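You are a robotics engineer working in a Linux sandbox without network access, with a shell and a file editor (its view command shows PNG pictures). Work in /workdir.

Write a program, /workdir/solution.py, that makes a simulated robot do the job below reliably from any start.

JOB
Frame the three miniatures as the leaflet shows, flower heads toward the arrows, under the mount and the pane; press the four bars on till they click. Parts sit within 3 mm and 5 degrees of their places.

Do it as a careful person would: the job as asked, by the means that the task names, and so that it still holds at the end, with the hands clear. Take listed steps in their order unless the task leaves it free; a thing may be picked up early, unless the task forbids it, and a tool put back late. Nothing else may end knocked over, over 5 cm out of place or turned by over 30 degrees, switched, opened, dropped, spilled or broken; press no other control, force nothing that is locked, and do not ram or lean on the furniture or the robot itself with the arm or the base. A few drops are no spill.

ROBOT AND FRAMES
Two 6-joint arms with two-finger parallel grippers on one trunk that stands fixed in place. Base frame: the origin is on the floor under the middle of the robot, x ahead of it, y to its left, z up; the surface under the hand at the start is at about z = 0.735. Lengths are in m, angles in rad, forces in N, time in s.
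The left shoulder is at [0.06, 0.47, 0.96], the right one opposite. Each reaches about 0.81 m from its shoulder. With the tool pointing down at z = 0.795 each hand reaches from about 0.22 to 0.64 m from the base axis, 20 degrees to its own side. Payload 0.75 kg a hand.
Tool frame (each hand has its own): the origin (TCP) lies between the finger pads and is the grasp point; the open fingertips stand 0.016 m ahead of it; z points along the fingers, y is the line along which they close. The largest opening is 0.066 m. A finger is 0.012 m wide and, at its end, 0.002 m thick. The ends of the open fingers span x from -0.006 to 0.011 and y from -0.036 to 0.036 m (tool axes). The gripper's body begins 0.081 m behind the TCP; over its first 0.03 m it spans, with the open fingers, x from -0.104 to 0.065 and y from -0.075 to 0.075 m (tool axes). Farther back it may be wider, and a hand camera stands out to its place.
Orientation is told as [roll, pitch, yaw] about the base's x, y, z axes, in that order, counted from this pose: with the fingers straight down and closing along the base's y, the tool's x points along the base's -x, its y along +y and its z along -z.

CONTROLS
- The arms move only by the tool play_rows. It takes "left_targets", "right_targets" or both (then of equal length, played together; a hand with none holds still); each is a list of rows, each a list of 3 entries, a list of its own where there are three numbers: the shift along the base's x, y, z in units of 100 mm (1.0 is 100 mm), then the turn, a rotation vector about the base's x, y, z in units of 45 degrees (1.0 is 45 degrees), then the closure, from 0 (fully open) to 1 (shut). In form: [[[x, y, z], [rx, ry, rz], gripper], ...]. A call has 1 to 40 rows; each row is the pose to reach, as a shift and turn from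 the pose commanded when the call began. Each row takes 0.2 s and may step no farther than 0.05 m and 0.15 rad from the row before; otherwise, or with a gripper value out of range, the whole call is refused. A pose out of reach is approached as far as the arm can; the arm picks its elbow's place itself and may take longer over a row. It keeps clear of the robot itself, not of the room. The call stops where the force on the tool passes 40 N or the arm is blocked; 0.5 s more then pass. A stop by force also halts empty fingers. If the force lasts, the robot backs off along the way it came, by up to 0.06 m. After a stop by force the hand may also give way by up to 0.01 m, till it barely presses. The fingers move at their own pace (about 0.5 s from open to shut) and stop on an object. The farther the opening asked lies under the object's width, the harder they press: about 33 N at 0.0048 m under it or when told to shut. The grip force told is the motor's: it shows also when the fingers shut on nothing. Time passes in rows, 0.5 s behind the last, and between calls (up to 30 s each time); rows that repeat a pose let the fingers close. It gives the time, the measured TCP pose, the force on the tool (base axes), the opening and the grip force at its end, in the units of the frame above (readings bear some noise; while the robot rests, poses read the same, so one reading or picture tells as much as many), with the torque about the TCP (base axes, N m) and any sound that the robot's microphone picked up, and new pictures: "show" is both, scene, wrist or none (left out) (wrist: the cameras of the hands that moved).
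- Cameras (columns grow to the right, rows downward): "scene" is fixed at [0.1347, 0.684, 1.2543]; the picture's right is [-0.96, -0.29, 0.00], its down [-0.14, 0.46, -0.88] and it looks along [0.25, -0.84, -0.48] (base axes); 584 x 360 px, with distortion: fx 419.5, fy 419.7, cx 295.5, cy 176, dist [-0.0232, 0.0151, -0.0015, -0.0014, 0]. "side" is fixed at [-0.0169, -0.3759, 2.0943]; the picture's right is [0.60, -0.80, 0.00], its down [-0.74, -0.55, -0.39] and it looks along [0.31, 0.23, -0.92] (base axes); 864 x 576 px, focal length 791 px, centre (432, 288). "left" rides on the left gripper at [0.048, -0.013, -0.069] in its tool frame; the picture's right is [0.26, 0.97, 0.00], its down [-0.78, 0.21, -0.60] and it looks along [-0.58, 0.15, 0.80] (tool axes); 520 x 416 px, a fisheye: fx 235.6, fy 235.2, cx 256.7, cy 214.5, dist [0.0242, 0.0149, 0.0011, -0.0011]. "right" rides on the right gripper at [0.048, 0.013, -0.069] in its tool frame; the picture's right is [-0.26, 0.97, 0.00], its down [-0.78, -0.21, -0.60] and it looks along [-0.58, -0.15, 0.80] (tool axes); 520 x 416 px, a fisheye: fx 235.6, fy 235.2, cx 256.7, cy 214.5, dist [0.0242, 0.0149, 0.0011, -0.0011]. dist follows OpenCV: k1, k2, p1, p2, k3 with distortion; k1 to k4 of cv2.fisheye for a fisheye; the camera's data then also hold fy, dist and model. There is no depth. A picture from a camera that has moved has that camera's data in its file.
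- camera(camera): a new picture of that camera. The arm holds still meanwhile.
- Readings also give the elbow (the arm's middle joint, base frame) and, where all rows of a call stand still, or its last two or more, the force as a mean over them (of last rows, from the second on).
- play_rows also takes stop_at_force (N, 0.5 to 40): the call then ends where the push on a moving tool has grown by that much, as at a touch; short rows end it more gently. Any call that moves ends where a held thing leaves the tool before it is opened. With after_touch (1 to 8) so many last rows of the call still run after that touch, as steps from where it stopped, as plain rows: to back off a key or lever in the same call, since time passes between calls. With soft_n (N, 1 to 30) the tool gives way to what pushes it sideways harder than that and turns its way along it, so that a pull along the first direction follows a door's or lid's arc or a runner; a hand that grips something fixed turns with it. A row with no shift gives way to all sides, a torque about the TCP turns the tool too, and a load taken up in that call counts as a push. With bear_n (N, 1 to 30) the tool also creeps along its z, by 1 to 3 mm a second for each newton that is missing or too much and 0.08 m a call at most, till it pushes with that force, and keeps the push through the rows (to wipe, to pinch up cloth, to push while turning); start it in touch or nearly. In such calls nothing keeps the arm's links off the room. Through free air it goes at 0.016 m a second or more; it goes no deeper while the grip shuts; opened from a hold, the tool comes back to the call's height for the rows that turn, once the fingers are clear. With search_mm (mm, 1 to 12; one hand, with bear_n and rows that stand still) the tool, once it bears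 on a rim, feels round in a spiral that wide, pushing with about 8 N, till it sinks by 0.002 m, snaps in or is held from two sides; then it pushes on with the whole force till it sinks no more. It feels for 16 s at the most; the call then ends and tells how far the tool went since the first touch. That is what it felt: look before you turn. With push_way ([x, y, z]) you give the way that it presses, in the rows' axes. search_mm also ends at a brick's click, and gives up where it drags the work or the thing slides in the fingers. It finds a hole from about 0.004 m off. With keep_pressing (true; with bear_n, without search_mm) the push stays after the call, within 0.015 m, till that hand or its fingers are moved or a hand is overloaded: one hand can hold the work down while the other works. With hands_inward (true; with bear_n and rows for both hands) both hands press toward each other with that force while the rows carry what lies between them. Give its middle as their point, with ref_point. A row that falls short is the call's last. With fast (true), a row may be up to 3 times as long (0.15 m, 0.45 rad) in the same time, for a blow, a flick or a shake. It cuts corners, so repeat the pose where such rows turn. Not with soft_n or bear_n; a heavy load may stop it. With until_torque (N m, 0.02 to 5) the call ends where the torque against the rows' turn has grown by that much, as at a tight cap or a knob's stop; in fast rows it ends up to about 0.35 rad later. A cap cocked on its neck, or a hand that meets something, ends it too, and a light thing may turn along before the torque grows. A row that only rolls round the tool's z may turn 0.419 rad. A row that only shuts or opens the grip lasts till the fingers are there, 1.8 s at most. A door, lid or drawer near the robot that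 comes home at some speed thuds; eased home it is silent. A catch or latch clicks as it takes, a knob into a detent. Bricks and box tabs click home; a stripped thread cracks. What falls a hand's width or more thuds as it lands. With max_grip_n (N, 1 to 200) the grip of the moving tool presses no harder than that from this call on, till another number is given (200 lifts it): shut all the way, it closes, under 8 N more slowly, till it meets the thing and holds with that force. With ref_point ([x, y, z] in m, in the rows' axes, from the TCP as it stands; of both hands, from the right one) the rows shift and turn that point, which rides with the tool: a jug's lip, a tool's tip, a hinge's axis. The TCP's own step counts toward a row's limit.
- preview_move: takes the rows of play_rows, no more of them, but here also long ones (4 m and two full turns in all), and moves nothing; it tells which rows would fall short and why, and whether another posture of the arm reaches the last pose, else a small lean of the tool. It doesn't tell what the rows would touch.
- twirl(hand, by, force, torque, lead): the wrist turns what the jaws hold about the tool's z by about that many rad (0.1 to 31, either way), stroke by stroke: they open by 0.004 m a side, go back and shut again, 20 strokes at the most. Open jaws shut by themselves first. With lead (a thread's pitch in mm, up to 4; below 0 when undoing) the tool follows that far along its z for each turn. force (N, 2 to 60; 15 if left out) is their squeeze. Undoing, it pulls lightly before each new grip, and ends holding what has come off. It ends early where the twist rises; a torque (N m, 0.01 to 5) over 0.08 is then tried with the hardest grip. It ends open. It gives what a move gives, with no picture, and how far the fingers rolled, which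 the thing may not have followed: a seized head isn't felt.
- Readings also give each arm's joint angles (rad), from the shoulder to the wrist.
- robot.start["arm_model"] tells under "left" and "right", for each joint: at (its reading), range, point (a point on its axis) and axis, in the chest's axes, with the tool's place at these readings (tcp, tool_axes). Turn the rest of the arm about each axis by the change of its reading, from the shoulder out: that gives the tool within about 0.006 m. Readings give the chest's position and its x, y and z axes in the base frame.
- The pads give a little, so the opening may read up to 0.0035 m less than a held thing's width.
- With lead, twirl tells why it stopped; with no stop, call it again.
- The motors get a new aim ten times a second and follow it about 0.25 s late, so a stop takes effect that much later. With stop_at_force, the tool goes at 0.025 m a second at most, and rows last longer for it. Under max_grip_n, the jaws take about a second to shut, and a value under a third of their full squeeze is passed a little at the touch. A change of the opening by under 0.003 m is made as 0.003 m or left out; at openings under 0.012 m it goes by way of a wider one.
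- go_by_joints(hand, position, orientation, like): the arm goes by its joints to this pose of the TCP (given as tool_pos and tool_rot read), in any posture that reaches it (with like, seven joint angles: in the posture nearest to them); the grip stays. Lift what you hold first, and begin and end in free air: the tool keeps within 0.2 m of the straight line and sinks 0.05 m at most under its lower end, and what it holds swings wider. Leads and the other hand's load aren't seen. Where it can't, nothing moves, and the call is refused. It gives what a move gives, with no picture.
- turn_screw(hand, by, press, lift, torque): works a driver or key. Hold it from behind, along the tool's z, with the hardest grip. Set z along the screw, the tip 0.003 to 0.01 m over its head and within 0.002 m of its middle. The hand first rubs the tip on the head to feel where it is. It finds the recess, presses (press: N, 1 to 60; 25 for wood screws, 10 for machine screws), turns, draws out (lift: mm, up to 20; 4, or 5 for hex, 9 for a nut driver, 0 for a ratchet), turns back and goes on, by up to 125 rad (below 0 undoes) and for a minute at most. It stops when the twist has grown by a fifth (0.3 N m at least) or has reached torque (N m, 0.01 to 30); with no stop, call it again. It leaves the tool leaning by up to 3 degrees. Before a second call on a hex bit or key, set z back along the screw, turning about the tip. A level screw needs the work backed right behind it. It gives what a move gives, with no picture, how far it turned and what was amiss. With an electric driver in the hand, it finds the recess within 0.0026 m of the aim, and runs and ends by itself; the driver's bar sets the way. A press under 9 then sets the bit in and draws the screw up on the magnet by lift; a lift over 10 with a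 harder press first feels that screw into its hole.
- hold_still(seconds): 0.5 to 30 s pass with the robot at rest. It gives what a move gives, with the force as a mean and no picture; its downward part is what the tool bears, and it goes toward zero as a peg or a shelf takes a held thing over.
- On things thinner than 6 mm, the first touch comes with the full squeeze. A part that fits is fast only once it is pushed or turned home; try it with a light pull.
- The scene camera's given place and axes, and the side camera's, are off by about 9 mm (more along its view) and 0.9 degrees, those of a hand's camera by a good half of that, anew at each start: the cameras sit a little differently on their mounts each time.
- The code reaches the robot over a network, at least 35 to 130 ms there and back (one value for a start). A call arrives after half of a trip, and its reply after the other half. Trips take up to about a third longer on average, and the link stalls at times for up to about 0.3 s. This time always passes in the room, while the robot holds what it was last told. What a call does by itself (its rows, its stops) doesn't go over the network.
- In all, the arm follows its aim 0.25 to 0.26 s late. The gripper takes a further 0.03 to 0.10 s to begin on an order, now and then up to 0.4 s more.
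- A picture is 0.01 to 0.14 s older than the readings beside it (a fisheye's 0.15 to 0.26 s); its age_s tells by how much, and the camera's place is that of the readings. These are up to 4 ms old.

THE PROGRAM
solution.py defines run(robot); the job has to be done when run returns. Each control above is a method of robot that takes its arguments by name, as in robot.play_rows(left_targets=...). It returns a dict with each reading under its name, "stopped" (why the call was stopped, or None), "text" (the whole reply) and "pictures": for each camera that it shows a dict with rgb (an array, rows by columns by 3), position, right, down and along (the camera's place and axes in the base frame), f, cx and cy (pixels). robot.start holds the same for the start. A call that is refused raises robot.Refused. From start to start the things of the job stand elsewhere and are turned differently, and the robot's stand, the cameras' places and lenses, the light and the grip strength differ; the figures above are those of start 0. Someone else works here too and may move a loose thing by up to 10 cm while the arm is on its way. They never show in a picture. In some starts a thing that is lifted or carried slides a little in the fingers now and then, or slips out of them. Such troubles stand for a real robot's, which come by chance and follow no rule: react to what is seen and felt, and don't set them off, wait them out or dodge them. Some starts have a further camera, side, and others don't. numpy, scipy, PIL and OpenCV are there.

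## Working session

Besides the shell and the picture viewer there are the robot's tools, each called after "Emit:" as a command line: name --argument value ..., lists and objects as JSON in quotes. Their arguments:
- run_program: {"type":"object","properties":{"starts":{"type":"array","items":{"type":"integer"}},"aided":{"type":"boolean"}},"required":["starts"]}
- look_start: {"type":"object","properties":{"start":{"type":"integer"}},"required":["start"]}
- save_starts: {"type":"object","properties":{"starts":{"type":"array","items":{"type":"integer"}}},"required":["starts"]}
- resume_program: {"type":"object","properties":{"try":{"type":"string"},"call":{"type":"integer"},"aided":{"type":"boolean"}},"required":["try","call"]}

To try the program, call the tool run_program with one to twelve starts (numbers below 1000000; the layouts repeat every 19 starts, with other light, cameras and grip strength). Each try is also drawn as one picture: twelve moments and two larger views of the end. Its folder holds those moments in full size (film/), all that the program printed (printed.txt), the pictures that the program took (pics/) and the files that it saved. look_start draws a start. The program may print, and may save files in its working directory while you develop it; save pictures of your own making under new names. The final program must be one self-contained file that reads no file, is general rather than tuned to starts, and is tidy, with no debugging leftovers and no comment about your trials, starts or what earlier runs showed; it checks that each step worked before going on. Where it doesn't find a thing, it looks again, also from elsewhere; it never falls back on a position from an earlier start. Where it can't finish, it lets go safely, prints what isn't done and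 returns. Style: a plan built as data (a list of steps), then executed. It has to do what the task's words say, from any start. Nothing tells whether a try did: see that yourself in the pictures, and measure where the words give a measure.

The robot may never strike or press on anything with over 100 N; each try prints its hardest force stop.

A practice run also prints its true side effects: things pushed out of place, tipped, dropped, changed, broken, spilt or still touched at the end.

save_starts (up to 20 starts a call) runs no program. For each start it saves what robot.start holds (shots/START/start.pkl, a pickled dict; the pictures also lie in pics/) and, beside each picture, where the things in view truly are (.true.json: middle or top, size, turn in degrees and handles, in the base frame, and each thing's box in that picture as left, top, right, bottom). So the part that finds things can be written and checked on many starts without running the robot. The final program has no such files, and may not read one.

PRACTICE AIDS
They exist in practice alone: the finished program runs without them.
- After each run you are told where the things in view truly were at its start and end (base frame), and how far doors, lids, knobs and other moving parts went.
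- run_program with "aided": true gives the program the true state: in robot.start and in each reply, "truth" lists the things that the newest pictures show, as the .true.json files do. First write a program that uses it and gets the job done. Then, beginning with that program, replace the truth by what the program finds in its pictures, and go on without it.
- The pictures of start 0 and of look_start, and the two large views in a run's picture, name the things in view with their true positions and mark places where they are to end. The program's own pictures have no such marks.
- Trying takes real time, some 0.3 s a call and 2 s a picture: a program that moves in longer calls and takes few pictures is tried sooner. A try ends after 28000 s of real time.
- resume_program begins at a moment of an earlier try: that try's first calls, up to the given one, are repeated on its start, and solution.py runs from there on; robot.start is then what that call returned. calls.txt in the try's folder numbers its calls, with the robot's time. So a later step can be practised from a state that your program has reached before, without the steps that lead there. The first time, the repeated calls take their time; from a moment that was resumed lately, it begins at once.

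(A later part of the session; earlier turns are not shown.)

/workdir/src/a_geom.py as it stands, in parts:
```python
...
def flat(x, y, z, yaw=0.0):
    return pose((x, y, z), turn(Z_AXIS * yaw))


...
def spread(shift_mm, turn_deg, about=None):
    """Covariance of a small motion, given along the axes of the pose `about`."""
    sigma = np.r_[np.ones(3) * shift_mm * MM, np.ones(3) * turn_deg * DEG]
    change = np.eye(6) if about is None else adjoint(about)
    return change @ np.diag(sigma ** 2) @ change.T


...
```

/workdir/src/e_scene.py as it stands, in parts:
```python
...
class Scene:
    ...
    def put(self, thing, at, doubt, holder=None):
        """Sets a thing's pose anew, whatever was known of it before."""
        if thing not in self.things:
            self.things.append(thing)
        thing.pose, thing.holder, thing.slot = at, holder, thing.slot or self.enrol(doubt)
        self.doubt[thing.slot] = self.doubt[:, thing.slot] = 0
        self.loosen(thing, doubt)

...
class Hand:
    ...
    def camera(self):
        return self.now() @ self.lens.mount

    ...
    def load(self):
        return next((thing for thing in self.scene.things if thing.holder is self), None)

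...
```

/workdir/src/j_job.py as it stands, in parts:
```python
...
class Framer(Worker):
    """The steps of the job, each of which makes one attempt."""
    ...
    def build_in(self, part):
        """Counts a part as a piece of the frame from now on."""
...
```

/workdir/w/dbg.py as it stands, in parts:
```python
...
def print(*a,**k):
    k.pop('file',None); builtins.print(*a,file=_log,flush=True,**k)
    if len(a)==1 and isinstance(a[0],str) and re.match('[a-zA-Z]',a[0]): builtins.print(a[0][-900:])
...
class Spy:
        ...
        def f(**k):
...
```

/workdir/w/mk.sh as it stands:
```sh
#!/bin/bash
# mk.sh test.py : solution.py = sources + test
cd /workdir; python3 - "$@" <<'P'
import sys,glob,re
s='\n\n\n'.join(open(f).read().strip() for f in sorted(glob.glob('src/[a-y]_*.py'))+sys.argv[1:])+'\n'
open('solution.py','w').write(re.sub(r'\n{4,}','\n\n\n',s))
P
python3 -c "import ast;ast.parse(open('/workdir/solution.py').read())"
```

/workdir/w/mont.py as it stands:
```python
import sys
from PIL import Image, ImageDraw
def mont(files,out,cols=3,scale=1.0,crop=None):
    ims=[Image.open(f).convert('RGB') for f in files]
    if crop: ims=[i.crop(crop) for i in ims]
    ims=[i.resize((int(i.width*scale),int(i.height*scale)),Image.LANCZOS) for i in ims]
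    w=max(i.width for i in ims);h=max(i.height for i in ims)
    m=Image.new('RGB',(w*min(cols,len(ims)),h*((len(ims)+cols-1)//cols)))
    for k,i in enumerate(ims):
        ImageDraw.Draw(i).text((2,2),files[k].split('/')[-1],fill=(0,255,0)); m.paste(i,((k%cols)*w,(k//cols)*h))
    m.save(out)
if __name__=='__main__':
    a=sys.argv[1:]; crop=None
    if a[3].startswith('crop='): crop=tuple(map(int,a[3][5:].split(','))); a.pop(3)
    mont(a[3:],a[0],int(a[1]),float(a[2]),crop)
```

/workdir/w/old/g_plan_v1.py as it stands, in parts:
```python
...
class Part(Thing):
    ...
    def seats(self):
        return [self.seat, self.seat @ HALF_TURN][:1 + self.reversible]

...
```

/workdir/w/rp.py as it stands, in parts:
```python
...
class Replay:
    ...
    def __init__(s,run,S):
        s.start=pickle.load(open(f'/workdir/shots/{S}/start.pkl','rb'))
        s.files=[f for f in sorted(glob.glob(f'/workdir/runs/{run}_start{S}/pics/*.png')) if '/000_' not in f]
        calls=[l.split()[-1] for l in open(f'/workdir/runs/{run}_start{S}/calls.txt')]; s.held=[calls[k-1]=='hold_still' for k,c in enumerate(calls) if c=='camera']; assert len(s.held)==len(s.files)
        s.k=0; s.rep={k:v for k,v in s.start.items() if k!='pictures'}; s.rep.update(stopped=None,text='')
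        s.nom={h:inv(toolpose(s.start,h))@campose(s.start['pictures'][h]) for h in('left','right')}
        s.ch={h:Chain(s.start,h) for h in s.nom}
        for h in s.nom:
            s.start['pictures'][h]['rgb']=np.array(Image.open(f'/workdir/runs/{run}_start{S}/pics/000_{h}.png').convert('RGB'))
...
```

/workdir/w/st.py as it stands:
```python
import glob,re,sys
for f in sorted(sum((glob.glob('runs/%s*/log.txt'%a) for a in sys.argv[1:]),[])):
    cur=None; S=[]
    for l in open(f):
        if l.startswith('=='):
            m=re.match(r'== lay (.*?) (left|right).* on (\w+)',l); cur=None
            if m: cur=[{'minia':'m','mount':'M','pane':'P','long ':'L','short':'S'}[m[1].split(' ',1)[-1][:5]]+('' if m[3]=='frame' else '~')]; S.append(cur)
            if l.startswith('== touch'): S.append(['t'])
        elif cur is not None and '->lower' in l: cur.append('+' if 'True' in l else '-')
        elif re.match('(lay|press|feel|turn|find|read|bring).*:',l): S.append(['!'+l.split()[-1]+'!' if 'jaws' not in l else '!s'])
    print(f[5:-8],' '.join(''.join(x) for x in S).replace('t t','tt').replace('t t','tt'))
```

```bash
cd /workdir; cat > w/shim.py <<'E'
"""shim.py S out 'state code' 'last step'"""
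import sys,pickle
S,out,state,last=sys.argv[1:5]; st=pickle.load(open(f'/workdir/shots/{S}/start.pkl','rb'))
open(out,'w').write(f'''MODEL={st['arm_model']!r}
CHEST={st['chest position']!r}
_run2=run
class Shim:
    def __init__(s,r):
        s.r=r; s.Refused=r.Refused
        z=[[[0,0,0],[0,0,0],0]]*4; r.play_rows(left_targets=z,right_targets=z)
        s.start=dict(r.hold_still(seconds=1)); s.start['arm_model']=MODEL; s.start['chest position']=CHEST
        s.start['pictures']={{h:r.camera(camera=h)['pictures'][h] for h in('left','right')}}
    def __getattr__(s,n): return getattr(s.r,n)
_fp=Framer.find_parts
ONCE=[1]
def find_parts(self):
    k=self.kit
    def inlay(p,n=0): self.scene.put(p,p.seats[n],spread(1,1),k.frame); self.build_in(p)
    def lost(p,x,y): p.lost_at=flat(x,y,.8); p.losses=1; p.patience=3
    if ONCE:
        ONCE.pop(); {state}
    _fp(self)
Framer.find_parts=find_parts
_mp=make_plan
def make_plan(f):
    plan=_mp(f); return plan[:[s.name for s in plan].index({last!r})+1]
def run(robot): _run2(Shim(robot))
''')
E
python3 w/shim.py 215 w/res.py "inlay(k.miniatures[0]); lost(k.miniatures[1],.45,.15)" "lay the yellow miniature in"; w/mk.sh w/dbg.py w/res.py; python3 - <<'E'
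import glob
calls=[l.split() for l in open('/workdir/runs/033_start215/calls.txt')]; fs=[f for f in sorted(glob.glob('/workdir/runs/033_start215/pics/*.png')) if '/000_' not in f]
print([(c[0],f[-12:]) for c,f in zip([c for c in calls if c[-1]=='camera'],fs) if 175<=int(f.split('/')[-1][:3])<=187])
E
```

```text
[('154', '175_left.png'), ('156', '177_left.png'), ('160', '182_left.png'), ('162', '184_left.png'), ('164', '187_left.png')]
```

Emit:
resume_program --try "033_start215" --call 162

```text
start 215: the program ran to its end; ended at 791 s after 305 calls; force stops 0; side effects: none; picture: runs/035_start215/film.png
truly, at the start (base frame, m): triple picture frame middle [0.501, -0.076, 0.751], turned -96.0 degrees; pink cosmos miniature middle [0.428, 0.127, 0.749], turned -86.0 degrees; purple agapanthus miniature middle [0.416, 0.287, 0.749], turned -86.0 degrees; yellow daisy miniature middle [0.422, 0.207, 0.749], turned -86.0 degrees; green window mount middle [0.507, 0.213, 0.75], turned -86.0 degrees; clear pane middle [0.597, 0.219, 0.75], turned -86.0 degrees; long frame bar middle [0.604, -0.431, 0.747], turned -127.0 degrees; long frame bar middle [0.508, -0.378, 0.747], turned -92.0 degrees; short frame bar middle [0.403, -0.395, 0.747], turned -131.0 degrees; short frame bar middle [0.604, -0.156, 0.741], turned 101.0 degrees; board for pictures middle [0.507, 0.213, 0.742], turned -86.0 degrees; board for frame bars middle [0.483, -0.378, 0.738], turned -92.0 degrees; leaflet middle [0.722, -0.085, 0.882], turned -90.0 degrees
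truly, at the end (base frame, m): triple picture frame middle [0.501, -0.076, 0.751], turned -96.0 degrees; pink cosmos miniature middle [0.506, -0.015, 0.752], turned -96.0 degrees; purple agapanthus miniature middle [0.424, 0.226, 0.755], turned -96.0 degrees; yellow daisy miniature middle [0.422, 0.207, 0.749], turned -86.0 degrees; green window mount middle [0.507, 0.213, 0.75], turned -86.0 degrees; clear pane middle [0.597, 0.219, 0.75], turned -86.0 degrees; long frame bar middle [0.604, -0.431, 0.747], turned -127.0 degrees; long frame bar middle [0.508, -0.378, 0.747], turned -92.0 degrees; short frame bar middle [0.403, -0.395, 0.747], turned -131.0 degrees; short frame bar middle [0.604, -0.156, 0.741], turned 101.0 degrees; board for frame bars middle [0.483, -0.378, 0.738], turned -92.0 degrees; board for pictures middle [0.507, 0.213, 0.742], turned -86.0 degrees
find the parts: not found: yellow miniature
find the parts: not found: yellow miniature
find the parts: not found: yellow miniature
Not done: find the parts; lay the purple miniature in; lay the yellow miniature in
robot time 791 real 532 cpu 143 looks 94
```

```bash
cd /workdir; python3 w/shim.py 215 w/res.py "inlay(k.miniatures[0]); lost(k.miniatures[1],.45,.15); self.scene.put(k.miniatures[2],flat(.422,.207,.746,-86*DEG),spread([4,4,1],[.5,.5,2]))" "lay the yellow miniature in"; w/mk.sh w/dbg.py w/res.py
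```

```text
(no output)
```

Emit:
resume_program --try "033_start215" --call 162

```text
start 215: the program ran to its end; ended at 609 s after 254 calls; force stops 0; side effects: none; picture: runs/036_start215/film.png
truly, at the start (base frame, m): triple picture frame middle [0.501, -0.076, 0.751], turned -96.0 degrees; pink cosmos miniature middle [0.428, 0.127, 0.749], turned -86.0 degrees; purple agapanthus miniature middle [0.416, 0.287, 0.749], turned -86.0 degrees; yellow daisy miniature middle [0.422, 0.207, 0.749], turned -86.0 degrees; green window mount middle [0.507, 0.213, 0.75], turned -86.0 degrees; clear pane middle [0.597, 0.219, 0.75], turned -86.0 degrees; long frame bar middle [0.604, -0.431, 0.747], turned -127.0 degrees; long frame bar middle [0.508, -0.378, 0.747], turned -92.0 degrees; short frame bar middle [0.403, -0.395, 0.747], turned -131.0 degrees; short frame bar middle [0.604, -0.156, 0.741], turned 101.0 degrees; board for pictures middle [0.507, 0.213, 0.742], turned -86.0 degrees; board for frame bars middle [0.483, -0.378, 0.738], turned -92.0 degrees; leaflet middle [0.722, -0.085, 0.882], turned -90.0 degrees
truly, at the end (base frame, m): triple picture frame middle [0.5, -0.077, 0.751], turned -96.0 degrees; pink cosmos miniature middle [0.506, -0.016, 0.752], turned -96.0 degrees; purple agapanthus miniature middle [0.5, -0.077, 0.752], turned -96.0 degrees; yellow daisy miniature middle [0.495, -0.136, 0.752], turned -95.0 degrees; green window mount middle [0.507, 0.213, 0.75], turned -86.0 degrees; clear pane middle [0.597, 0.219, 0.75], turned -86.0 degrees; long frame bar middle [0.604, -0.431, 0.747], turned -127.0 degrees; long frame bar middle [0.508, -0.378, 0.747], turned -92.0 degrees; short frame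 bar middle [0.403, -0.395, 0.747], turned -131.0 degrees; short frame bar middle [0.604, -0.156, 0.741], turned 101.0 degrees; board for frame bars middle [0.483, -0.378, 0.738], turned -92.0 degrees; board for pictures middle [0.507, 0.213, 0.742], turned -86.0 degrees
lay the purple miniature in: the purple miniature slipped out of the right hand
Done.
robot time 609 real 382 cpu 88 looks 79
```

```bash
cd /workdir; w/mk.sh w/dbg.py
```

```text
(no output)
```

Emit:
run_program --starts '[218,222,223,224,225,226,227,228,229,230,231,232]'

```text
start 218: the program ran to its end; ended at 1111 s after 985 calls; force stops 0; side effects: none; picture: runs/037_start218/film.png
truly, at the start (base frame, m): triple picture frame middle [0.344, 0.055, 0.751], turned -98.0 degrees; pink cosmos miniature middle [0.253, 0.272, 0.749], turned -90.0 degrees; purple agapanthus miniature middle [0.253, 0.432, 0.749], turned -90.0 degrees; yellow daisy miniature middle [0.253, 0.352, 0.749], turned -90.0 degrees; green window mount middle [0.338, 0.352, 0.75], turned -90.0 degrees; clear pane middle [0.428, 0.352, 0.75], turned -90.0 degrees; long frame bar middle [0.422, -0.224, 0.747], turned -86.0 degrees; long frame bar middle [0.362, -0.228, 0.747], turned -86.0 degrees; short frame bar middle [0.461, 0.045, 0.741], turned 67.0 degrees; short frame bar middle [0.225, -0.227, 0.747], turned 125.0 degrees; leaflet middle [0.57, 0.058, 0.882], turned -90.0 degrees; board for pictures middle [0.338, 0.352, 0.742], turned -90.0 degrees; board for frame bars middle [0.337, -0.23, 0.738], turned -86.0 degrees
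truly, at the end (base frame, m): triple picture frame middle [0.346, 0.053, 0.751], turned -98.0 degrees; pink cosmos miniature middle [0.355, 0.112, 0.752], turned -98.0 degrees; purple agapanthus miniature middle [0.346, 0.053, 0.752], turned -98.0 degrees; yellow daisy miniature middle [0.337, -0.005, 0.752], turned -98.0 degrees; green window mount middle [0.346, 0.054, 0.756], turned -98.0 degrees; clear pane middle [0.347, 0.052, 0.758], turned 82.0 degrees; long frame bar middle [0.383, 0.048, 0.767], turned 82.0 degrees; long frame bar middle [0.309, 0.059, 0.767], turned 82.0 degrees; short frame bar middle [0.361, 0.154, 0.767], turned 83.0 degrees; short frame bar middle [0.331, -0.048, 0.767], turned -98.0 degrees; board for pictures middle [0.338, 0.352, 0.742], turned -90.0 degrees; board for frame bars middle [0.337, -0.23, 0.738], turned -86.0 degrees
lay the yellow miniature in: the yellow miniature slid in the jaws
lay the mount in: the mount slipped out of the left hand
lay the first short bar in: the first short bar slid in the jaws
lay the first short bar in: the first short bar slid in the jaws
Done.
robot time 1111 real 1915 cpu 272 looks 285

start 222: the program ran to its end; ended at 784 s after 654 calls; force stops 0; side effects: none; picture: runs/037_start222/film.png
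truly, at the start (base frame, m): triple picture frame middle [0.464, -0.032, 0.751], turned -88.0 degrees; pink cosmos miniature middle [0.378, 0.164, 0.749], turned -81.0 degrees; purple agapanthus miniature middle [0.353, 0.322, 0.749], turned -81.0 degrees; yellow daisy miniature middle [0.365, 0.243, 0.749], turned -81.0 degrees; green window mount middle [0.449, 0.256, 0.75], turned -81.0 degrees; clear pane middle [0.538, 0.27, 0.75], turned -81.0 degrees; long frame bar middle [0.558, -0.257, 0.747], turned -87.0 degrees; long frame bar middle [0.471, -0.307, 0.747], turned -89.0 degrees; short frame bar middle [0.305, -0.121, 0.741], turned -96.0 degrees; short frame bar middle [0.28, -0.268, 0.741], turned 21.0 degrees; board for pictures middle [0.449, 0.256, 0.742], turned -81.0 degrees; board for frame bars middle [0.446, -0.307, 0.738], turned -89.0 degrees; leaflet middle [0.672, -0.035, 0.882], turned -90.0 degrees
truly, at the end (base frame, m): triple picture frame middle [0.465, -0.03, 0.751], turned -88.0 degrees; pink cosmos miniature middle [0.463, 0.029, 0.752], turned -88.0 degrees; purple agapanthus miniature middle [0.465, -0.03, 0.752], turned -88.0 degrees; yellow daisy miniature middle [0.468, -0.09, 0.752], turned -88.0 degrees; green window mount middle [0.466, -0.03, 0.756], turned -88.0 degrees; clear pane middle [0.464, -0.029, 0.758], turned -88.0 degrees; long frame bar middle [0.502, -0.029, 0.767], turned -88.0 degrees; long frame bar middle [0.428, -0.032, 0.767], turned 92.0 degrees; short frame bar middle [0.469, -0.132, 0.767], turned 92.0 degrees; short frame bar middle [0.461, 0.072, 0.767], turned -88.0 degrees; board for frame bars middle [0.446, -0.307, 0.738], turned -89.0 degrees; board for pictures middle [0.449, 0.256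, 0.742], turned -81.0 degrees
Done.
robot time 784 real 1415 cpu 161 looks 203

start 223: the program ran to its end; ended at 648 s after 552 calls; force stops 0; side effects: none; picture: runs/037_start223/film.png
truly, at the start (base frame, m): triple picture frame middle [0.47, 0.065, 0.751], turned -90.0 degrees; pink cosmos miniature middle [0.366, 0.282, 0.749], turned -93.0 degrees; purple agapanthus miniature middle [0.374, 0.442, 0.749], turned -93.0 degrees; yellow daisy miniature middle [0.37, 0.362, 0.749], turned -93.0 degrees; green window mount middle [0.455, 0.358, 0.75], turned -93.0 degrees; clear pane middle [0.544, 0.354, 0.75], turned -93.0 degrees; long frame bar middle [0.303, -0.26, 0.745], turned -78.0 degrees; long frame bar middle [0.475, -0.22, 0.747], turned -90.0 degrees; short frame bar middle [0.356, 0.108, 0.741], turned 73.0 degrees; short frame bar middle [0.338, 0.017, 0.741], turned -135.0 degrees; board for pictures middle [0.455, 0.358, 0.742], turned -93.0 degrees; board for frame bars middle [0.45, -0.22, 0.738], turned -90.0 degrees; leaflet middle [0.672, 0.065, 0.882], turned -90.0 degrees
truly, at the end (base frame, m): triple picture frame middle [0.47, 0.065, 0.751], turned -90.0 degrees; pink cosmos miniature middle [0.47, 0.125, 0.752], turned -90.0 degrees; purple agapanthus miniature middle [0.47, 0.066, 0.752], turned -90.0 degrees; yellow daisy miniature middle [0.47, 0.005, 0.752], turned -90.0 degrees; green window mount middle [0.47, 0.066, 0.756], turned 90.0 degrees; clear pane middle [0.469, 0.066, 0.758], turned -90.0 degrees; long frame bar middle [0.433, 0.065, 0.767], turned -90.0 degrees; long frame bar middle [0.507, 0.065, 0.767], turned -90.0 degrees; short frame bar middle [0.47, -0.037,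 0.767], turned 90.0 degrees; short frame bar middle [0.47, 0.167, 0.767], turned -90.0 degrees; board for pictures middle [0.455, 0.358, 0.742], turned -93.0 degrees; board for frame bars middle [0.45, -0.22, 0.738], turned -90.0 degrees
lay the first short bar in: the first short bar slid in the jaws
Done.
robot time 648 real 1225 cpu 152 looks 171

start 224: the program ran to its end; ended at 713 s after 654 calls; force stops 0; side effects: none; picture: runs/037_start224/film.png
truly, at the start (base frame, m): triple picture frame middle [0.405, 0.017, 0.751], turned -76.0 degrees; pink cosmos miniature middle [0.283, 0.234, 0.749], turned -93.0 degrees; purple agapanthus miniature middle [0.291, 0.394, 0.749], turned -93.0 degrees; yellow daisy miniature middle [0.287, 0.314, 0.749], turned -93.0 degrees; green window mount middle [0.372, 0.31, 0.75], turned -93.0 degrees; clear pane middle [0.462, 0.305, 0.75], turned -93.0 degrees; long frame bar middle [0.253, -0.257, 0.745], turned -74.0 degrees; long frame bar middle [0.425, -0.264, 0.747], turned -90.0 degrees; short frame bar middle [0.235, 0.038, 0.741], turned -165.0 degrees; short frame bar middle [0.502, -0.359, 0.747], turned -95.0 degrees; board for pictures middle [0.372, 0.31, 0.742], turned -93.0 degrees; leaflet middle [0.609, -0.008, 0.882], turned -90.0 degrees; board for frame bars middle [0.4, -0.264, 0.738], turned -90.0 degrees
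truly, at the end (base frame, m): triple picture frame middle [0.407, 0.018, 0.751], turned -75.0 degrees; pink cosmos miniature middle [0.392, 0.076, 0.752], turned -76.0 degrees; purple agapanthus miniature middle [0.407, 0.018, 0.752], turned -75.0 degrees; yellow daisy miniature middle [0.421, -0.04, 0.752], turned -76.0 degrees; green window mount middle [0.406, 0.018, 0.756], turned 105.0 degrees; clear pane middle [0.406, 0.018, 0.758], turned 104.0 degrees; long frame bar middle [0.371, 0.008, 0.767], turned -75.0 degrees; long frame bar middle [0.443, 0.027, 0.767], turned 104.0 degrees; short frame bar middle [0.381, 0.116, 0.767], turned -76.0 degrees; short frame bar middle [0.432, -0.081, 0.767], turned 105.0 degrees; board for pictures middle [0.372, 0.31, 0.742], turned -93.0 degrees; board for frame bars middle [0.4, -0.264, 0.738], turned -90.0 degrees
lay the first short bar in: the left hand stopped: it could not reach its goal
lay the first short bar in: the right hand stopped: it could not reach its goal
lay the second short bar in: the second short bar slid in the jaws
Done.
robot time 712 real 1376 cpu 166 looks 207

start 225: the program ran to its end; ended at 890 s after 782 calls; force stops 0; side effects: none; picture: runs/037_start225/film.png
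truly, at the start (base frame, m): triple picture frame middle [0.588, -0.03, 0.751], turned -89.0 degrees; pink cosmos miniature middle [0.457, 0.164, 0.749], turned -88.0 degrees; purple agapanthus miniature middle [0.453, 0.324, 0.749], turned -88.0 degrees; yellow daisy miniature middle [0.455, 0.244, 0.749], turned -88.0 degrees; green window mount middle [0.54, 0.246, 0.75], turned -88.0 degrees; clear pane middle [0.63, 0.249, 0.75], turned -88.0 degrees; long frame bar middle [0.421, -0.139, 0.744], turned 79.0 degrees; long frame bar middle [0.575, -0.32, 0.747], turned -90.0 degrees; short frame bar middle [0.389, -0.287, 0.741], turned 78.0 degrees; short frame bar middle [0.39, -0.375, 0.741], turned -118.0 degrees; board for frame bars middle [0.55, -0.32, 0.738], turned -90.0 degrees; board for pictures middle [0.54, 0.246, 0.742], turned -88.0 degrees; leaflet middle [0.766, -0.018, 0.882], turned -90.0 degrees
truly, at the end (base frame, m): triple picture frame middle [0.508, -0.03, 0.751], turned -89.0 degrees; pink cosmos miniature middle [0.507, 0.03, 0.752], turned -89.0 degrees; purple agapanthus miniature middle [0.507, -0.03, 0.752], turned -89.0 degrees; yellow daisy miniature middle [0.508, -0.09, 0.752], turned -89.0 degrees; green window mount middle [0.508, -0.03, 0.756], turned -89.0 degrees; clear pane middle [0.507, -0.029, 0.758], turned -89.0 degrees; long frame bar middle [0.471, -0.03, 0.767], turned -89.0 degrees; long frame bar middle [0.545, -0.03, 0.767], turned -89.0 degrees; short frame bar middle [0.509, -0.132, 0.767], turned 91.0 degrees; short frame bar middle [0.507, 0.072, 0.767], turned 90.0 degrees; board for frame bars middle [0.55, -0.32, 0.738], turned -90.0 degrees; board for pictures middle [0.54, 0.246, 0.742],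 turned -88.0 degrees
lay the purple miniature in: the purple miniature slipped out of the left hand
lay the purple miniature in: the purple miniature slid in the jaws
lay the pane in: the pane slipped out of the left hand
Done.
robot time 890 real 1523 cpu 174 looks 222

start 226: the program ran to its end; ended at 679 s after 609 calls; force stops 0; side effects: none; picture: runs/037_start226/film.png
truly, at the start (base frame, m): triple picture frame middle [0.434, -0.127, 0.751], turned -98.0 degrees; pink cosmos miniature middle [0.317, 0.076, 0.749], turned -86.0 degrees; purple agapanthus miniature middle [0.306, 0.236, 0.749], turned -86.0 degrees; yellow daisy miniature middle [0.312, 0.156, 0.749], turned -86.0 degrees; green window mount middle [0.396, 0.161, 0.75], turned -86.0 degrees; clear pane middle [0.486, 0.167, 0.75], turned -86.0 degrees; long frame bar middle [0.484, -0.416, 0.747], turned -93.0 degrees; long frame bar middle [0.424, -0.412, 0.747], turned -93.0 degrees; short frame bar middle [0.594, -0.455, 0.741], turned -163.0 degrees; short frame bar middle [0.289, -0.09, 0.741], turned 135.0 degrees; board for frame bars middle [0.4, -0.411, 0.738], turned -93.0 degrees; leaflet middle [0.614, -0.131, 0.882], turned -89.0 degrees; board for pictures middle [0.396, 0.161, 0.742], turned -86.0 degrees; leaflet middle [0.624, -0.365, 1.417], turned -90.0 degrees
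truly, at the end (base frame, m): triple picture frame middle [0.438, -0.125, 0.751], turned -98.0 degrees; pink cosmos miniature middle [0.445, -0.065, 0.752], turned -98.0 degrees; purple agapanthus miniature middle [0.437, -0.126, 0.752], turned -98.0 degrees; yellow daisy miniature middle [0.429, -0.185, 0.752], turned -98.0 degrees; green window mount middle [0.437, -0.126, 0.756], turned -98.0 degrees; clear pane middle [0.437, -0.125, 0.758], turned -98.0 degrees; long frame bar middle [0.474, -0.13, 0.767], turned -98.0 degrees; long frame bar middle [0.401, -0.12, 0.767], turned -98.0 degrees; short frame bar middle [0.452, -0.024, 0.767], turned -98.0 degrees; short frame bar middle [0.424, -0.226, 0.767], turned -97.0 degrees; board for frame bars middle [0.4, -0.411, 0.738], turned -93.0 degrees; board for pictures middle [0.396, 0.161, 0.742], turned -86.0 degrees
Done.
robot time 679 real 1185 cpu 134 looks 191

start 227: the program ran to its end; ended at 776 s after 655 calls; force stops 0; side effects: none; picture: runs/037_start227/film.png
truly, at the start (base frame, m): triple picture frame middle [0.484, 0.025, 0.751], turned -88.0 degrees; pink cosmos miniature middle [0.334, 0.225, 0.749], turned -91.0 degrees; purple agapanthus miniature middle [0.338, 0.385, 0.749], turned -91.0 degrees; yellow daisy miniature middle [0.336, 0.305, 0.749], turned -91.0 degrees; green window mount middle [0.421, 0.303, 0.75], turned -91.0 degrees; clear pane middle [0.511, 0.301, 0.75], turned -91.0 degrees; long frame bar middle [0.577, -0.309, 0.747], turned -53.0 degrees; long frame bar middle [0.462, -0.248, 0.747], turned -89.0 degrees; short frame bar middle [0.341, 0.051, 0.741], turned 168.0 degrees; short frame bar middle [0.397, -0.349, 0.747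], turned 85.0 degrees; board for pictures middle [0.421, 0.303, 0.742], turned -91.0 degrees; board for frame bars middle [0.437, -0.249, 0.738], turned -89.0 degrees; leaflet middle [0.662, 0.019, 0.882], turned -91.0 degrees
truly, at the end (base frame, m): triple picture frame middle [0.484, 0.026, 0.751], turned -88.0 degrees; pink cosmos miniature middle [0.482, 0.086, 0.752], turned -88.0 degrees; purple agapanthus miniature middle [0.484, 0.026, 0.752], turned -88.0 degrees; yellow daisy miniature middle [0.485, -0.033, 0.752], turned -88.0 degrees; green window mount middle [0.484, 0.026, 0.756], turned -88.0 degrees; clear pane middle [0.483, 0.027, 0.758], turned 92.0 degrees; long frame bar middle [0.521, 0.027, 0.767], turned 92.0 degrees; long frame bar middle [0.447, 0.025, 0.767], turned -88.0 degrees; short frame bar middle [0.481, 0.128, 0.767], turned -88.0 degrees; short frame bar middle [0.487, -0.076, 0.767], turned 91.0 degrees; board for pictures middle [0.421, 0.303, 0.742], turned -91.0 degrees; board for frame bars middle [0.437, -0.249, 0.738], turned -89.0 degrees
lay the mount in: the mount slid in the jaws
lay the first short bar in: the first short bar is not where it was
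lay the first short bar in: the first short bar slid in the jaws
lay the first short bar in: the first short bar slid in the jaws
Done.
robot time 776 real 1467 cpu 170 looks 193

start 228: the program ran to its end; ended at 647 s after 563 calls; force stops 0; side effects: none; picture: runs/037_start228/film.png
truly, at the start (base frame, m): triple picture frame middle [0.453, -0.128, 0.751], turned -82.0 degrees; pink cosmos miniature middle [0.368, 0.078, 0.749], turned -83.0 degrees; purple agapanthus miniature middle [0.348, 0.237, 0.749], turned -83.0 degrees; yellow daisy miniature middle [0.358, 0.157, 0.749], turned -83.0 degrees; green window mount middle [0.442, 0.168, 0.75], turned -83.0 degrees; clear pane middle [0.532, 0.179, 0.75], turned -83.0 degrees; long frame bar middle [0.557, -0.261, 0.746], turned -92.0 degrees; long frame bar middle [0.454, -0.428, 0.747], turned -97.0 degrees; short frame bar middle [0.684, -0.451, 0.741], turned -102.0 degrees; short frame bar middle [0.338, -0.13, 0.741], turned 25.0 degrees; leaflet middle [0.672, -0.135, 0.882], turned -90.0 degrees; board for frame bars middle [0.429, -0.425, 0.738], turned -97.0 degrees; board for pictures middle [0.442, 0.168, 0.742], turned -83.0 degrees
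truly, at the end (base frame, m): triple picture frame middle [0.457, -0.125, 0.751], turned -81.0 degrees; pink cosmos miniature middle [0.447, -0.066, 0.752], turned -81.0 degrees; purple agapanthus miniature middle [0.456, -0.125, 0.752], turned -81.0 degrees; yellow daisy miniature middle [0.466, -0.184, 0.752], turned -81.0 degrees; green window mount middle [0.456, -0.125, 0.756], turned -81.0 degrees; clear pane middle [0.457, -0.124, 0.758], turned -81.0 degrees; long frame bar middle [0.493, -0.119, 0.767], turned -81.0 degrees; long frame bar middle [0.42, -0.13, 0.767], turned -81.0 degrees; short frame bar middle [0.441, -0.024, 0.767], turned -81.0 degrees; short frame bar middle [0.472, -0.225, 0.767], turned 99.0 degrees; board for frame bars middle [0.429, -0.425, 0.738], turned -97.0 degrees; board for pictures middle [0.442, 0.168, 0.742], turned -83.0 degrees
Done.
robot time 647 real 1144 cpu 129 looks 178

start 229: the program ran to its end; ended at 653 s after 601 calls; force stops 0; side effects: none; picture: runs/037_start229/film.png
truly, at the start (base frame, m): triple picture frame middle [0.404, -0.031, 0.751], turned -85.0 degrees; pink cosmos miniature middle [0.327, 0.172, 0.749], turned -83.0 degrees; purple agapanthus miniature middle [0.309, 0.331, 0.749], turned -83.0 degrees; yellow daisy miniature middle [0.318, 0.252, 0.749], turned -83.0 degrees; green window mount middle [0.402, 0.262, 0.75], turned -83.0 degrees; clear pane middle [0.492, 0.272, 0.75], turned -83.0 degrees; long frame bar middle [0.496, -0.154, 0.746], turned 89.0 degrees; long frame bar middle [0.4, -0.317, 0.747], turned -96.0 degrees; short frame bar middle [0.293, -0.298, 0.747], turned 72.0 degrees; short frame bar middle [0.277, -0.182, 0.747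], turned -142.0 degrees; leaflet middle [0.622, -0.035, 0.882], turned -90.0 degrees; board for frame bars middle [0.375, -0.315, 0.738], turned -96.0 degrees; board for pictures middle [0.402, 0.262, 0.742], turned -83.0 degrees
truly, at the end (base frame, m): triple picture frame middle [0.406, -0.028, 0.751], turned -85.0 degrees; pink cosmos miniature middle [0.4, 0.033, 0.752], turned -85.0 degrees; purple agapanthus miniature middle [0.406, -0.028, 0.752], turned -84.0 degrees; yellow daisy miniature middle [0.411, -0.088, 0.752], turned -85.0 degrees; green window mount middle [0.405, -0.028, 0.756], turned -85.0 degrees; clear pane middle [0.405, -0.027, 0.758], turned -84.0 degrees; long frame bar middle [0.369, -0.031, 0.767], turned 96.0 degrees; long frame bar middle [0.443, -0.024, 0.767], turned 96.0 degrees; short frame bar middle [0.396, 0.074, 0.767], turned -85.0 degrees; short frame bar middle [0.416, -0.129, 0.767], turned -84.0 degrees; board for frame bars middle [0.375, -0.315, 0.738], turned -96.0 degrees; board for pictures middle [0.402, 0.262, 0.742], turned -83.0 degrees
lay the second short bar in: the second short bar slid in the jaws
Done.
robot time 653 real 1281 cpu 157 looks 174

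start 230: the program ran to its end; ended at 969 s after 863 calls; force stops 1, the hardest at 40 N; side effects: none; picture: runs/037_start230/film.png
truly, at the start (base frame, m): triple picture frame middle [0.416, -0.122, 0.751], turned -86.0 degrees; pink cosmos miniature middle [0.306, 0.08, 0.749], turned -89.0 degrees; purple agapanthus miniature middle [0.302, 0.24, 0.749], turned -89.0 degrees; yellow daisy miniature middle [0.304, 0.16, 0.749], turned -89.0 degrees; green window mount middle [0.389, 0.162, 0.75], turned -89.0 degrees; clear pane middle [0.479, 0.164, 0.75], turned -89.0 degrees; long frame bar middle [0.553, -0.5, 0.746], turned -129.0 degrees; long frame bar middle [0.425, -0.438, 0.747], turned -93.0 degrees; short frame bar middle [0.289, -0.076, 0.741], turned -170.0 degrees; short frame bar middle [0.323, -0.3, 0.747], turned 102.0 degrees; board for pictures middle [0.389, 0.162, 0.742], turned -89.0 degrees; leaflet middle [0.616, -0.132, 0.882], turned -91.0 degrees; board for frame bars middle [0.4, -0.437, 0.738], turned -93.0 degrees
truly, at the end (base frame, m): triple picture frame middle [0.411, -0.108, 0.751], turned -86.0 degrees; pink cosmos miniature middle [0.407, -0.049, 0.752], turned -86.0 degrees; purple agapanthus miniature middle [0.411, -0.109, 0.752], turned -87.0 degrees; yellow daisy miniature middle [0.414, -0.169, 0.752], turned -86.0 degrees; green window mount middle [0.411, -0.108, 0.756], turned -86.0 degrees; clear pane middle [0.412, -0.109, 0.758], turned -86.0 degrees; long frame bar middle [0.448, -0.106, 0.767], turned -86.0 degrees; long frame bar middle [0.374, -0.111, 0.767], turned -86.0 degrees; short frame bar middle [0.418, -0.21, 0.767], turned -86.0 degrees; short frame bar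 middle [0.404, -0.007, 0.767], turned -86.0 degrees; board for frame bars middle [0.4, -0.437, 0.738], turned -93.0 degrees; board for pictures middle [0.389, 0.162, 0.742], turned -89.0 degrees
lay the purple miniature in: the left hand stopped: stopped in row 2 (left hand): the force on the tool passed its limit at 40 N (the readings are from after the stop); the commanded pose is now the measured one
lay the first long bar in: the first long bar slipped out of the right hand
lay the first long bar in: the first long bar is not where it was
lay the second short bar in: the second short bar slid in the jaws
lay the second short bar in: the second short bar slid in the jaws
Done.
robot time 969 real 1671 cpu 199 looks 257

start 231: the program ran to its end; ended at 850 s after 758 calls; force stops 0; side effects: none; picture: runs/037_start231/film.png
truly, at the start (base frame, m): triple picture frame middle [0.52, -0.135, 0.751], turned -90.0 degrees; pink cosmos miniature middle [0.403, 0.057, 0.749], turned -86.0 degrees; purple agapanthus miniature middle [0.392, 0.217, 0.749], turned -86.0 degrees; yellow daisy miniature middle [0.397, 0.137, 0.749], turned -86.0 degrees; green window mount middle [0.482, 0.143, 0.75], turned -86.0 degrees; clear pane middle [0.572, 0.149, 0.75], turned -86.0 degrees; long frame bar middle [0.573, -0.42, 0.747], turned -89.0 degrees; long frame bar middle [0.513, -0.42, 0.747], turned -89.0 degrees; short frame bar middle [0.613, -0.191, 0.741], turned 80.0 degrees; short frame bar middle [0.408, -0.098, 0.741], turned 149.0 degrees; board for pictures middle [0.482, 0.143, 0.742], turned -86.0 degrees; board for frame bars middle [0.489, -0.421, 0.738], turned -89.0 degrees; leaflet middle [0.722, -0.135, 0.882],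 turned -90.0 degrees
truly, at the end (base frame, m): triple picture frame middle [0.515, -0.144, 0.751], turned -91.0 degrees; pink cosmos miniature middle [0.517, -0.083, 0.752], turned -91.0 degrees; purple agapanthus miniature middle [0.515, -0.143, 0.752], turned -91.0 degrees; yellow daisy miniature middle [0.514, -0.203, 0.752], turned -91.0 degrees; green window mount middle [0.515, -0.143, 0.756], turned -91.0 degrees; clear pane middle [0.516, -0.143, 0.758], turned -91.0 degrees; long frame bar middle [0.552, -0.145, 0.767], turned -91.0 degrees; long frame bar middle [0.478, -0.143, 0.767], turned -91.0 degrees; short frame bar middle [0.518, -0.042, 0.767], turned 89.0 degrees; short frame bar middle [0.513, -0.246, 0.767], turned 88.0 degrees; board for frame bars middle [0.489, -0.421, 0.738], turned -89.0 degrees
lay the first short bar in: the first short bar slid in the jaws
lay the second short bar in: the second short bar is not where it was
lay the second short bar in: the second short bar was not caught by the jaws
Done.
robot time 850 real 1444 cpu 168 looks 244

start 232: the program ran to its end; ended at 786 s after 727 calls; force stops 0; side effects: none; picture: runs/037_start232/film.png
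truly, at the start (base frame, m): triple picture frame middle [0.496, -0.025, 0.751], turned -92.0 degrees; pink cosmos miniature middle [0.37, 0.168, 0.749], turned -87.0 degrees; purple agapanthus miniature middle [0.362, 0.328, 0.749], turned -87.0 degrees; yellow daisy miniature middle [0.366, 0.248, 0.749], turned -87.0 degrees; green window mount middle [0.451, 0.252, 0.75], turned -87.0 degrees; clear pane middle [0.541, 0.257, 0.75], turned -87.0 degrees; long frame bar middle [0.543, -0.378, 0.747], turned -93.0 degrees; long frame bar middle [0.477, -0.33, 0.747], turned -87.0 degrees; short frame bar middle [0.33, -0.137, 0.741], turned 35.0 degrees; short frame bar middle [0.395, -0.092, 0.741], turned 141.0 degrees; board for pictures middle [0.451, 0.252, 0.742], turned -87.0 degrees; leaflet middle [0.666, -0.045, 0.882], turned -88.0 degrees; board for frame bars middle [0.452, -0.331, 0.738], turned -87.0 degrees
truly, at the end (base frame, m): triple picture frame middle [0.495, -0.024, 0.751], turned -91.0 degrees; pink cosmos miniature middle [0.497, 0.037, 0.752], turned -91.0 degrees; purple agapanthus miniature middle [0.495, -0.023, 0.752], turned -91.0 degrees; yellow daisy miniature middle [0.494, -0.084, 0.752], turned -91.0 degrees; green window mount middle [0.495, -0.023, 0.756], turned -91.0 degrees; clear pane middle [0.495, -0.023, 0.758], turned -91.0 degrees; long frame bar middle [0.532, -0.024, 0.767], turned -91.0 degrees; long frame bar middle [0.458, -0.023, 0.767], turned 89.0 degrees; short frame bar middle [0.493, -0.126, 0.767], turned 89.0 degrees; short frame bar middle [0.497, 0.078, 0.767], turned 89.0 degrees; board for frame bars middle [0.452, -0.331, 0.738], turned -87.0 degrees; board for pictures middle [0.451,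 0.252, 0.742], turned -87.0 degrees
lay the second short bar in: the second short bar slid in the jaws
Done.
robot time 786 real 1441 cpu 167 looks 218
```

```bash
cd /workdir; python3 w/st.py 037; grep -n "stopped" runs/037_start230/log.txt | head -3; awk '/== lay purple/{c++} c==1{print} /stopped: stopped/{if(c==1) exit}' runs/037_start230/log.txt | cut -c1-200 | tail -42
```

```text
037_start218 m+ m~+ m-+ m~+ m !s m+ M !hand! M+ P+ ttt L+ t L+ t S !s S--- !s S-----+ t S+ t
037_start222 m+ m+ m~+ m---+ M+ P+ ttt L+ t L-+ t S+ t S~+ S+ t
037_start223 m+ m+ m+ M+ P+ ttt L+ t L+ t S !s S+ t S~+ S+ t
037_start224 m+ m+ m+ M+ P+ ttt L+ t L+ t !goal! !goal! S+ t S--- !s S--+ t
037_start225 m+ m !hand! m~+ m !s m+ m~+ m+ M+ P !hand! P+ ttt L+ t L+ t S+ t S~+ S+ t
037_start226 m+ m~+ m+ m+ M-+ P+ ttt L+ t L+ t S+ t S---+ t
037_start227 m-+ m+ m+ M !s M+ P+ ttt L+ t L+ t !was! S !s S---- !s S+ t S+ t
037_start228 m+ m~+ m+ m~+ m+ M+ P+ ttt L+ t L+ t S+ t S+ t
037_start229 m+ m+ m+ M+ P+ ttt L+ t L+ t S-+ t S- !s S+ t
037_start230 m+ m+ !one! m+ m+ M+ P+ tttt !hand! !was! L+ t L+ t S+ t S---- !s S- !s S--+ t
037_start231 m+ m~+ m+ m~+ m+ M~+ M+ P~+ P+ ttt L+ t L+ t S !s S+ t !was! !s S-+ t
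037_start232 m--+ m--+ m~+ m+ M+ P+ ttt L+ t L-+ t S-+ t S~+ S- !s S+ t
112:   >> c198 stopped in row 2 (left hand): the force on the tool passed its limit at 40 N (the readings are from after the stop); the commanded pose is now the measured one
113:lay the purple miniature in: the left hand stopped: stopped in row 2 (left hand): the force on the tool passed its limit at 40 N (the readings are from after the stop); the commanded pose is now the measured one
275:   >> c481 stopped in row 3 (right hand): the held thing left the tool; the commanded pose is now the measured one
== lay purple miniature left grip [-9.5  0.  14.1] lean 35 roll 0 on frame from [307.2 242.3 775.8] to [ 420.6 -121.8  749.3]
 L57 t=320 c178 n0 purpl:65/1.00 frame:307/0.93(1.5mm,0.3d)
     held [-0.3  0.2  0.6] [ 0.2 -0.1 -0. ]  part [-2.5  0.3 43.5] [-0.6 -0.  -0. ] F [-15.   18.3   2.7] w 40.9
 L58 t=322 c180 n0 purpl=:65/1.00 frame:318/0.95
     held [-0.3  0.2  0.6] [ 0.2 -0.1 -0. ]  part [ 0.7  0.6 21.6] [-0.1 -0.1 -0.1] F [-11.3  14.    4.5] w 40.9
 L59 t=325 c184 n3 purpl=:65/1.00 frame:297/0.95
     held [-0.3  0.2  0.6] [ 0.2 -0.1 -0. ]  part [-0.4  0.4  8.3] [-0.1  0.   0.1] F [-7.6  9.5 -1.7] w 40.9
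 L60 t=326 c186 n1 purpl=:64/1.00 frame:295/0.95
     held [-0.3  0.2  0.6] [ 0.2 -0.1 -0. ]  part [0.3 0.  7.2] [-0.1 -0.4 -0. ] F [ 10.2 -12.7  -0.7] w 40.9
 L61 t=328 c188 n1 purpl=:64/1.00 frame:293/0.95
     held [-0.3  0.2  0.6] [ 0.2 -0.1 -0. ]  part [-0.5 -0.4  4.9] [-0.1 -0.4 -0.1] F [ 11.9 -13.1  -2.4] w 40.9
 L62 t=330 c190 n1 purpl:64/1.00 frame:287/0.94
     held [-0.   0.2  0.1] [0.4 0.  0.2]  part [-0.3 -0.8  1.7] [-0.6 -0.4 -0.1] F [-15.5  17.5   5.5] w 40.9
 L63 t=331 c192 n1 purpl=W:60/1.00(0.5mm,2.4d) frame:282/0.93
     held [-0.   0.2  0.1] [0.4 0.  0.2]  part [ 0.1 -0.7  0.2] [-0.5 -0.5 -0.2] F [-9.7 11.9  5.8] w 40.9
   ->lower True
 L64 t=340 c197 n0 frame!:34/0.11 purplW:86/1.00(10.9mm,1.7d)  part [-7.8 -6.2  3.2] [-1.5  0.8 -0.1] F [ 12.  -15.4 -16.1] w 45.0
== pick purple miniature right grip [ 5.4  0.  17.9] lean -5 roll 0 on table from [ 413.6 -114.2  752.5] to [ 413.6 -114.2  752.5]
   >> c198 stopped in row 2 (left hand): the force on the tool passed its limit at 40 N (the readings are from after the stop); the commanded pose is now the measured one
lay the purple miniature in: the left hand stopped: stopped in row 2 (left hand): the force on the tool passed its limit at 40 N (the readings are from after the stop); the commanded pose is now the m
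```

```bash
cd /workdir; export OMP_NUM_THREADS=1 OPENBLAS_NUM_THREADS=1; sed -n 190,200p runs/037_start230/calls.txt; python3 - <<'E'
import pickle,numpy as np
np.set_printoptions(suppress=True,precision=1,linewidth=200)
M=pickle.load(open('/workdir/runs/037_start230/moves.pkl','rb'))
for m in M:
    if 184<=m['call']<=200: print(m['call'],m['n'],m['ok'],'reach %.3f'%m['reach'],'goal',m['goal']*1e3,'got-goal',(m['got']-m['goal'])*1e3,'err',m['err']*1e3)
E
python3 w/mont.py w/a.png 2 0.65 runs/037_start230/L063.jpg runs/037_start230/L064.jpg
```

```text
190 329.7 s camera
191 331.1 s play_rows
192 331.2 s camera
193 337.3 s play_rows
194 338.7 s play_rows
195 338.8 s camera
196 339.9 s hold_still
197 340.0 s camera
198 341.7 s play_rows
199 347.9 s play_rows
200 352.4 s play_rows
185 1 True reach 0.586 goal [ 916.9 1163.5  718.8  472.   815.2 2384.7] got-goal [-0.  -1.2 -2.7  1.   2.1  1.1] err [ 0.2 -0.6  1.8 -2.4  0.3  0.3]
187 1 True reach 0.585 goal [ 916.8 1162.3  726.9  476.5  806.2 2379.6] got-goal [-0.3 -1.5  0.6  0.9  2.3 -0.4] err [-0.2  0.1  0.7  0.2  1.4 -0.8]
189 1 True reach 0.585 goal [ 916.6 1169.7  719.8  477.4  808.5 2379.2] got-goal [-0.6 -2.4  4.2  6.6 -1.9 -6.2] err [-0.3 -0.1  0.6 -3.4  1.3 -1.7]
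191 1 True reach 0.585 goal [ 916.  1172.2  724.   484.   799.6 2369. ] got-goal [-0.1 -2.3  1.6  5.8  0.8 -3.6] err [-0.5 -0.5  1.3 -3.4  2.4 -1.3]
194 2 True reach 0.584 goal [ 915.9 1106.8  730.7  464.9  851.2 2399.3] got-goal [-0.2 45.6 -0.1 -3.7  8.6  2.5] err [ -5.8   7.8 -31.4  43.7  31.8  -2.4]
198 24 False reach 0.585 goal [-213.8 -250.8 2327.8   22.7 1093.5 -145.9] got-goal [ 1129.1  1401.4 -1598.    432.7  -223.1  2548.7] err [ 116.8 -614.9 -153.7 -367.2  469.7 1586. ]
199 24 True reach 0.313 goal [-213.8 -250.8 2327.8   22.7 1093.5 -145.9] got-goal [ 24.8   2.8 -75.8  10.9 106.9  23.1] err [  5.5  -7.3  19.9 -16.7  31.8   0.5]
200 18 True reach 0.517 goal [ 802.2  677.2 1276.   -61.1 1284.2 2327. ] got-goal [ -2.7  -3.3  18.    5.8 -18.6  -8.5] err [-1.  -1.3 -3.4  7.1  2.4  4.5]
```

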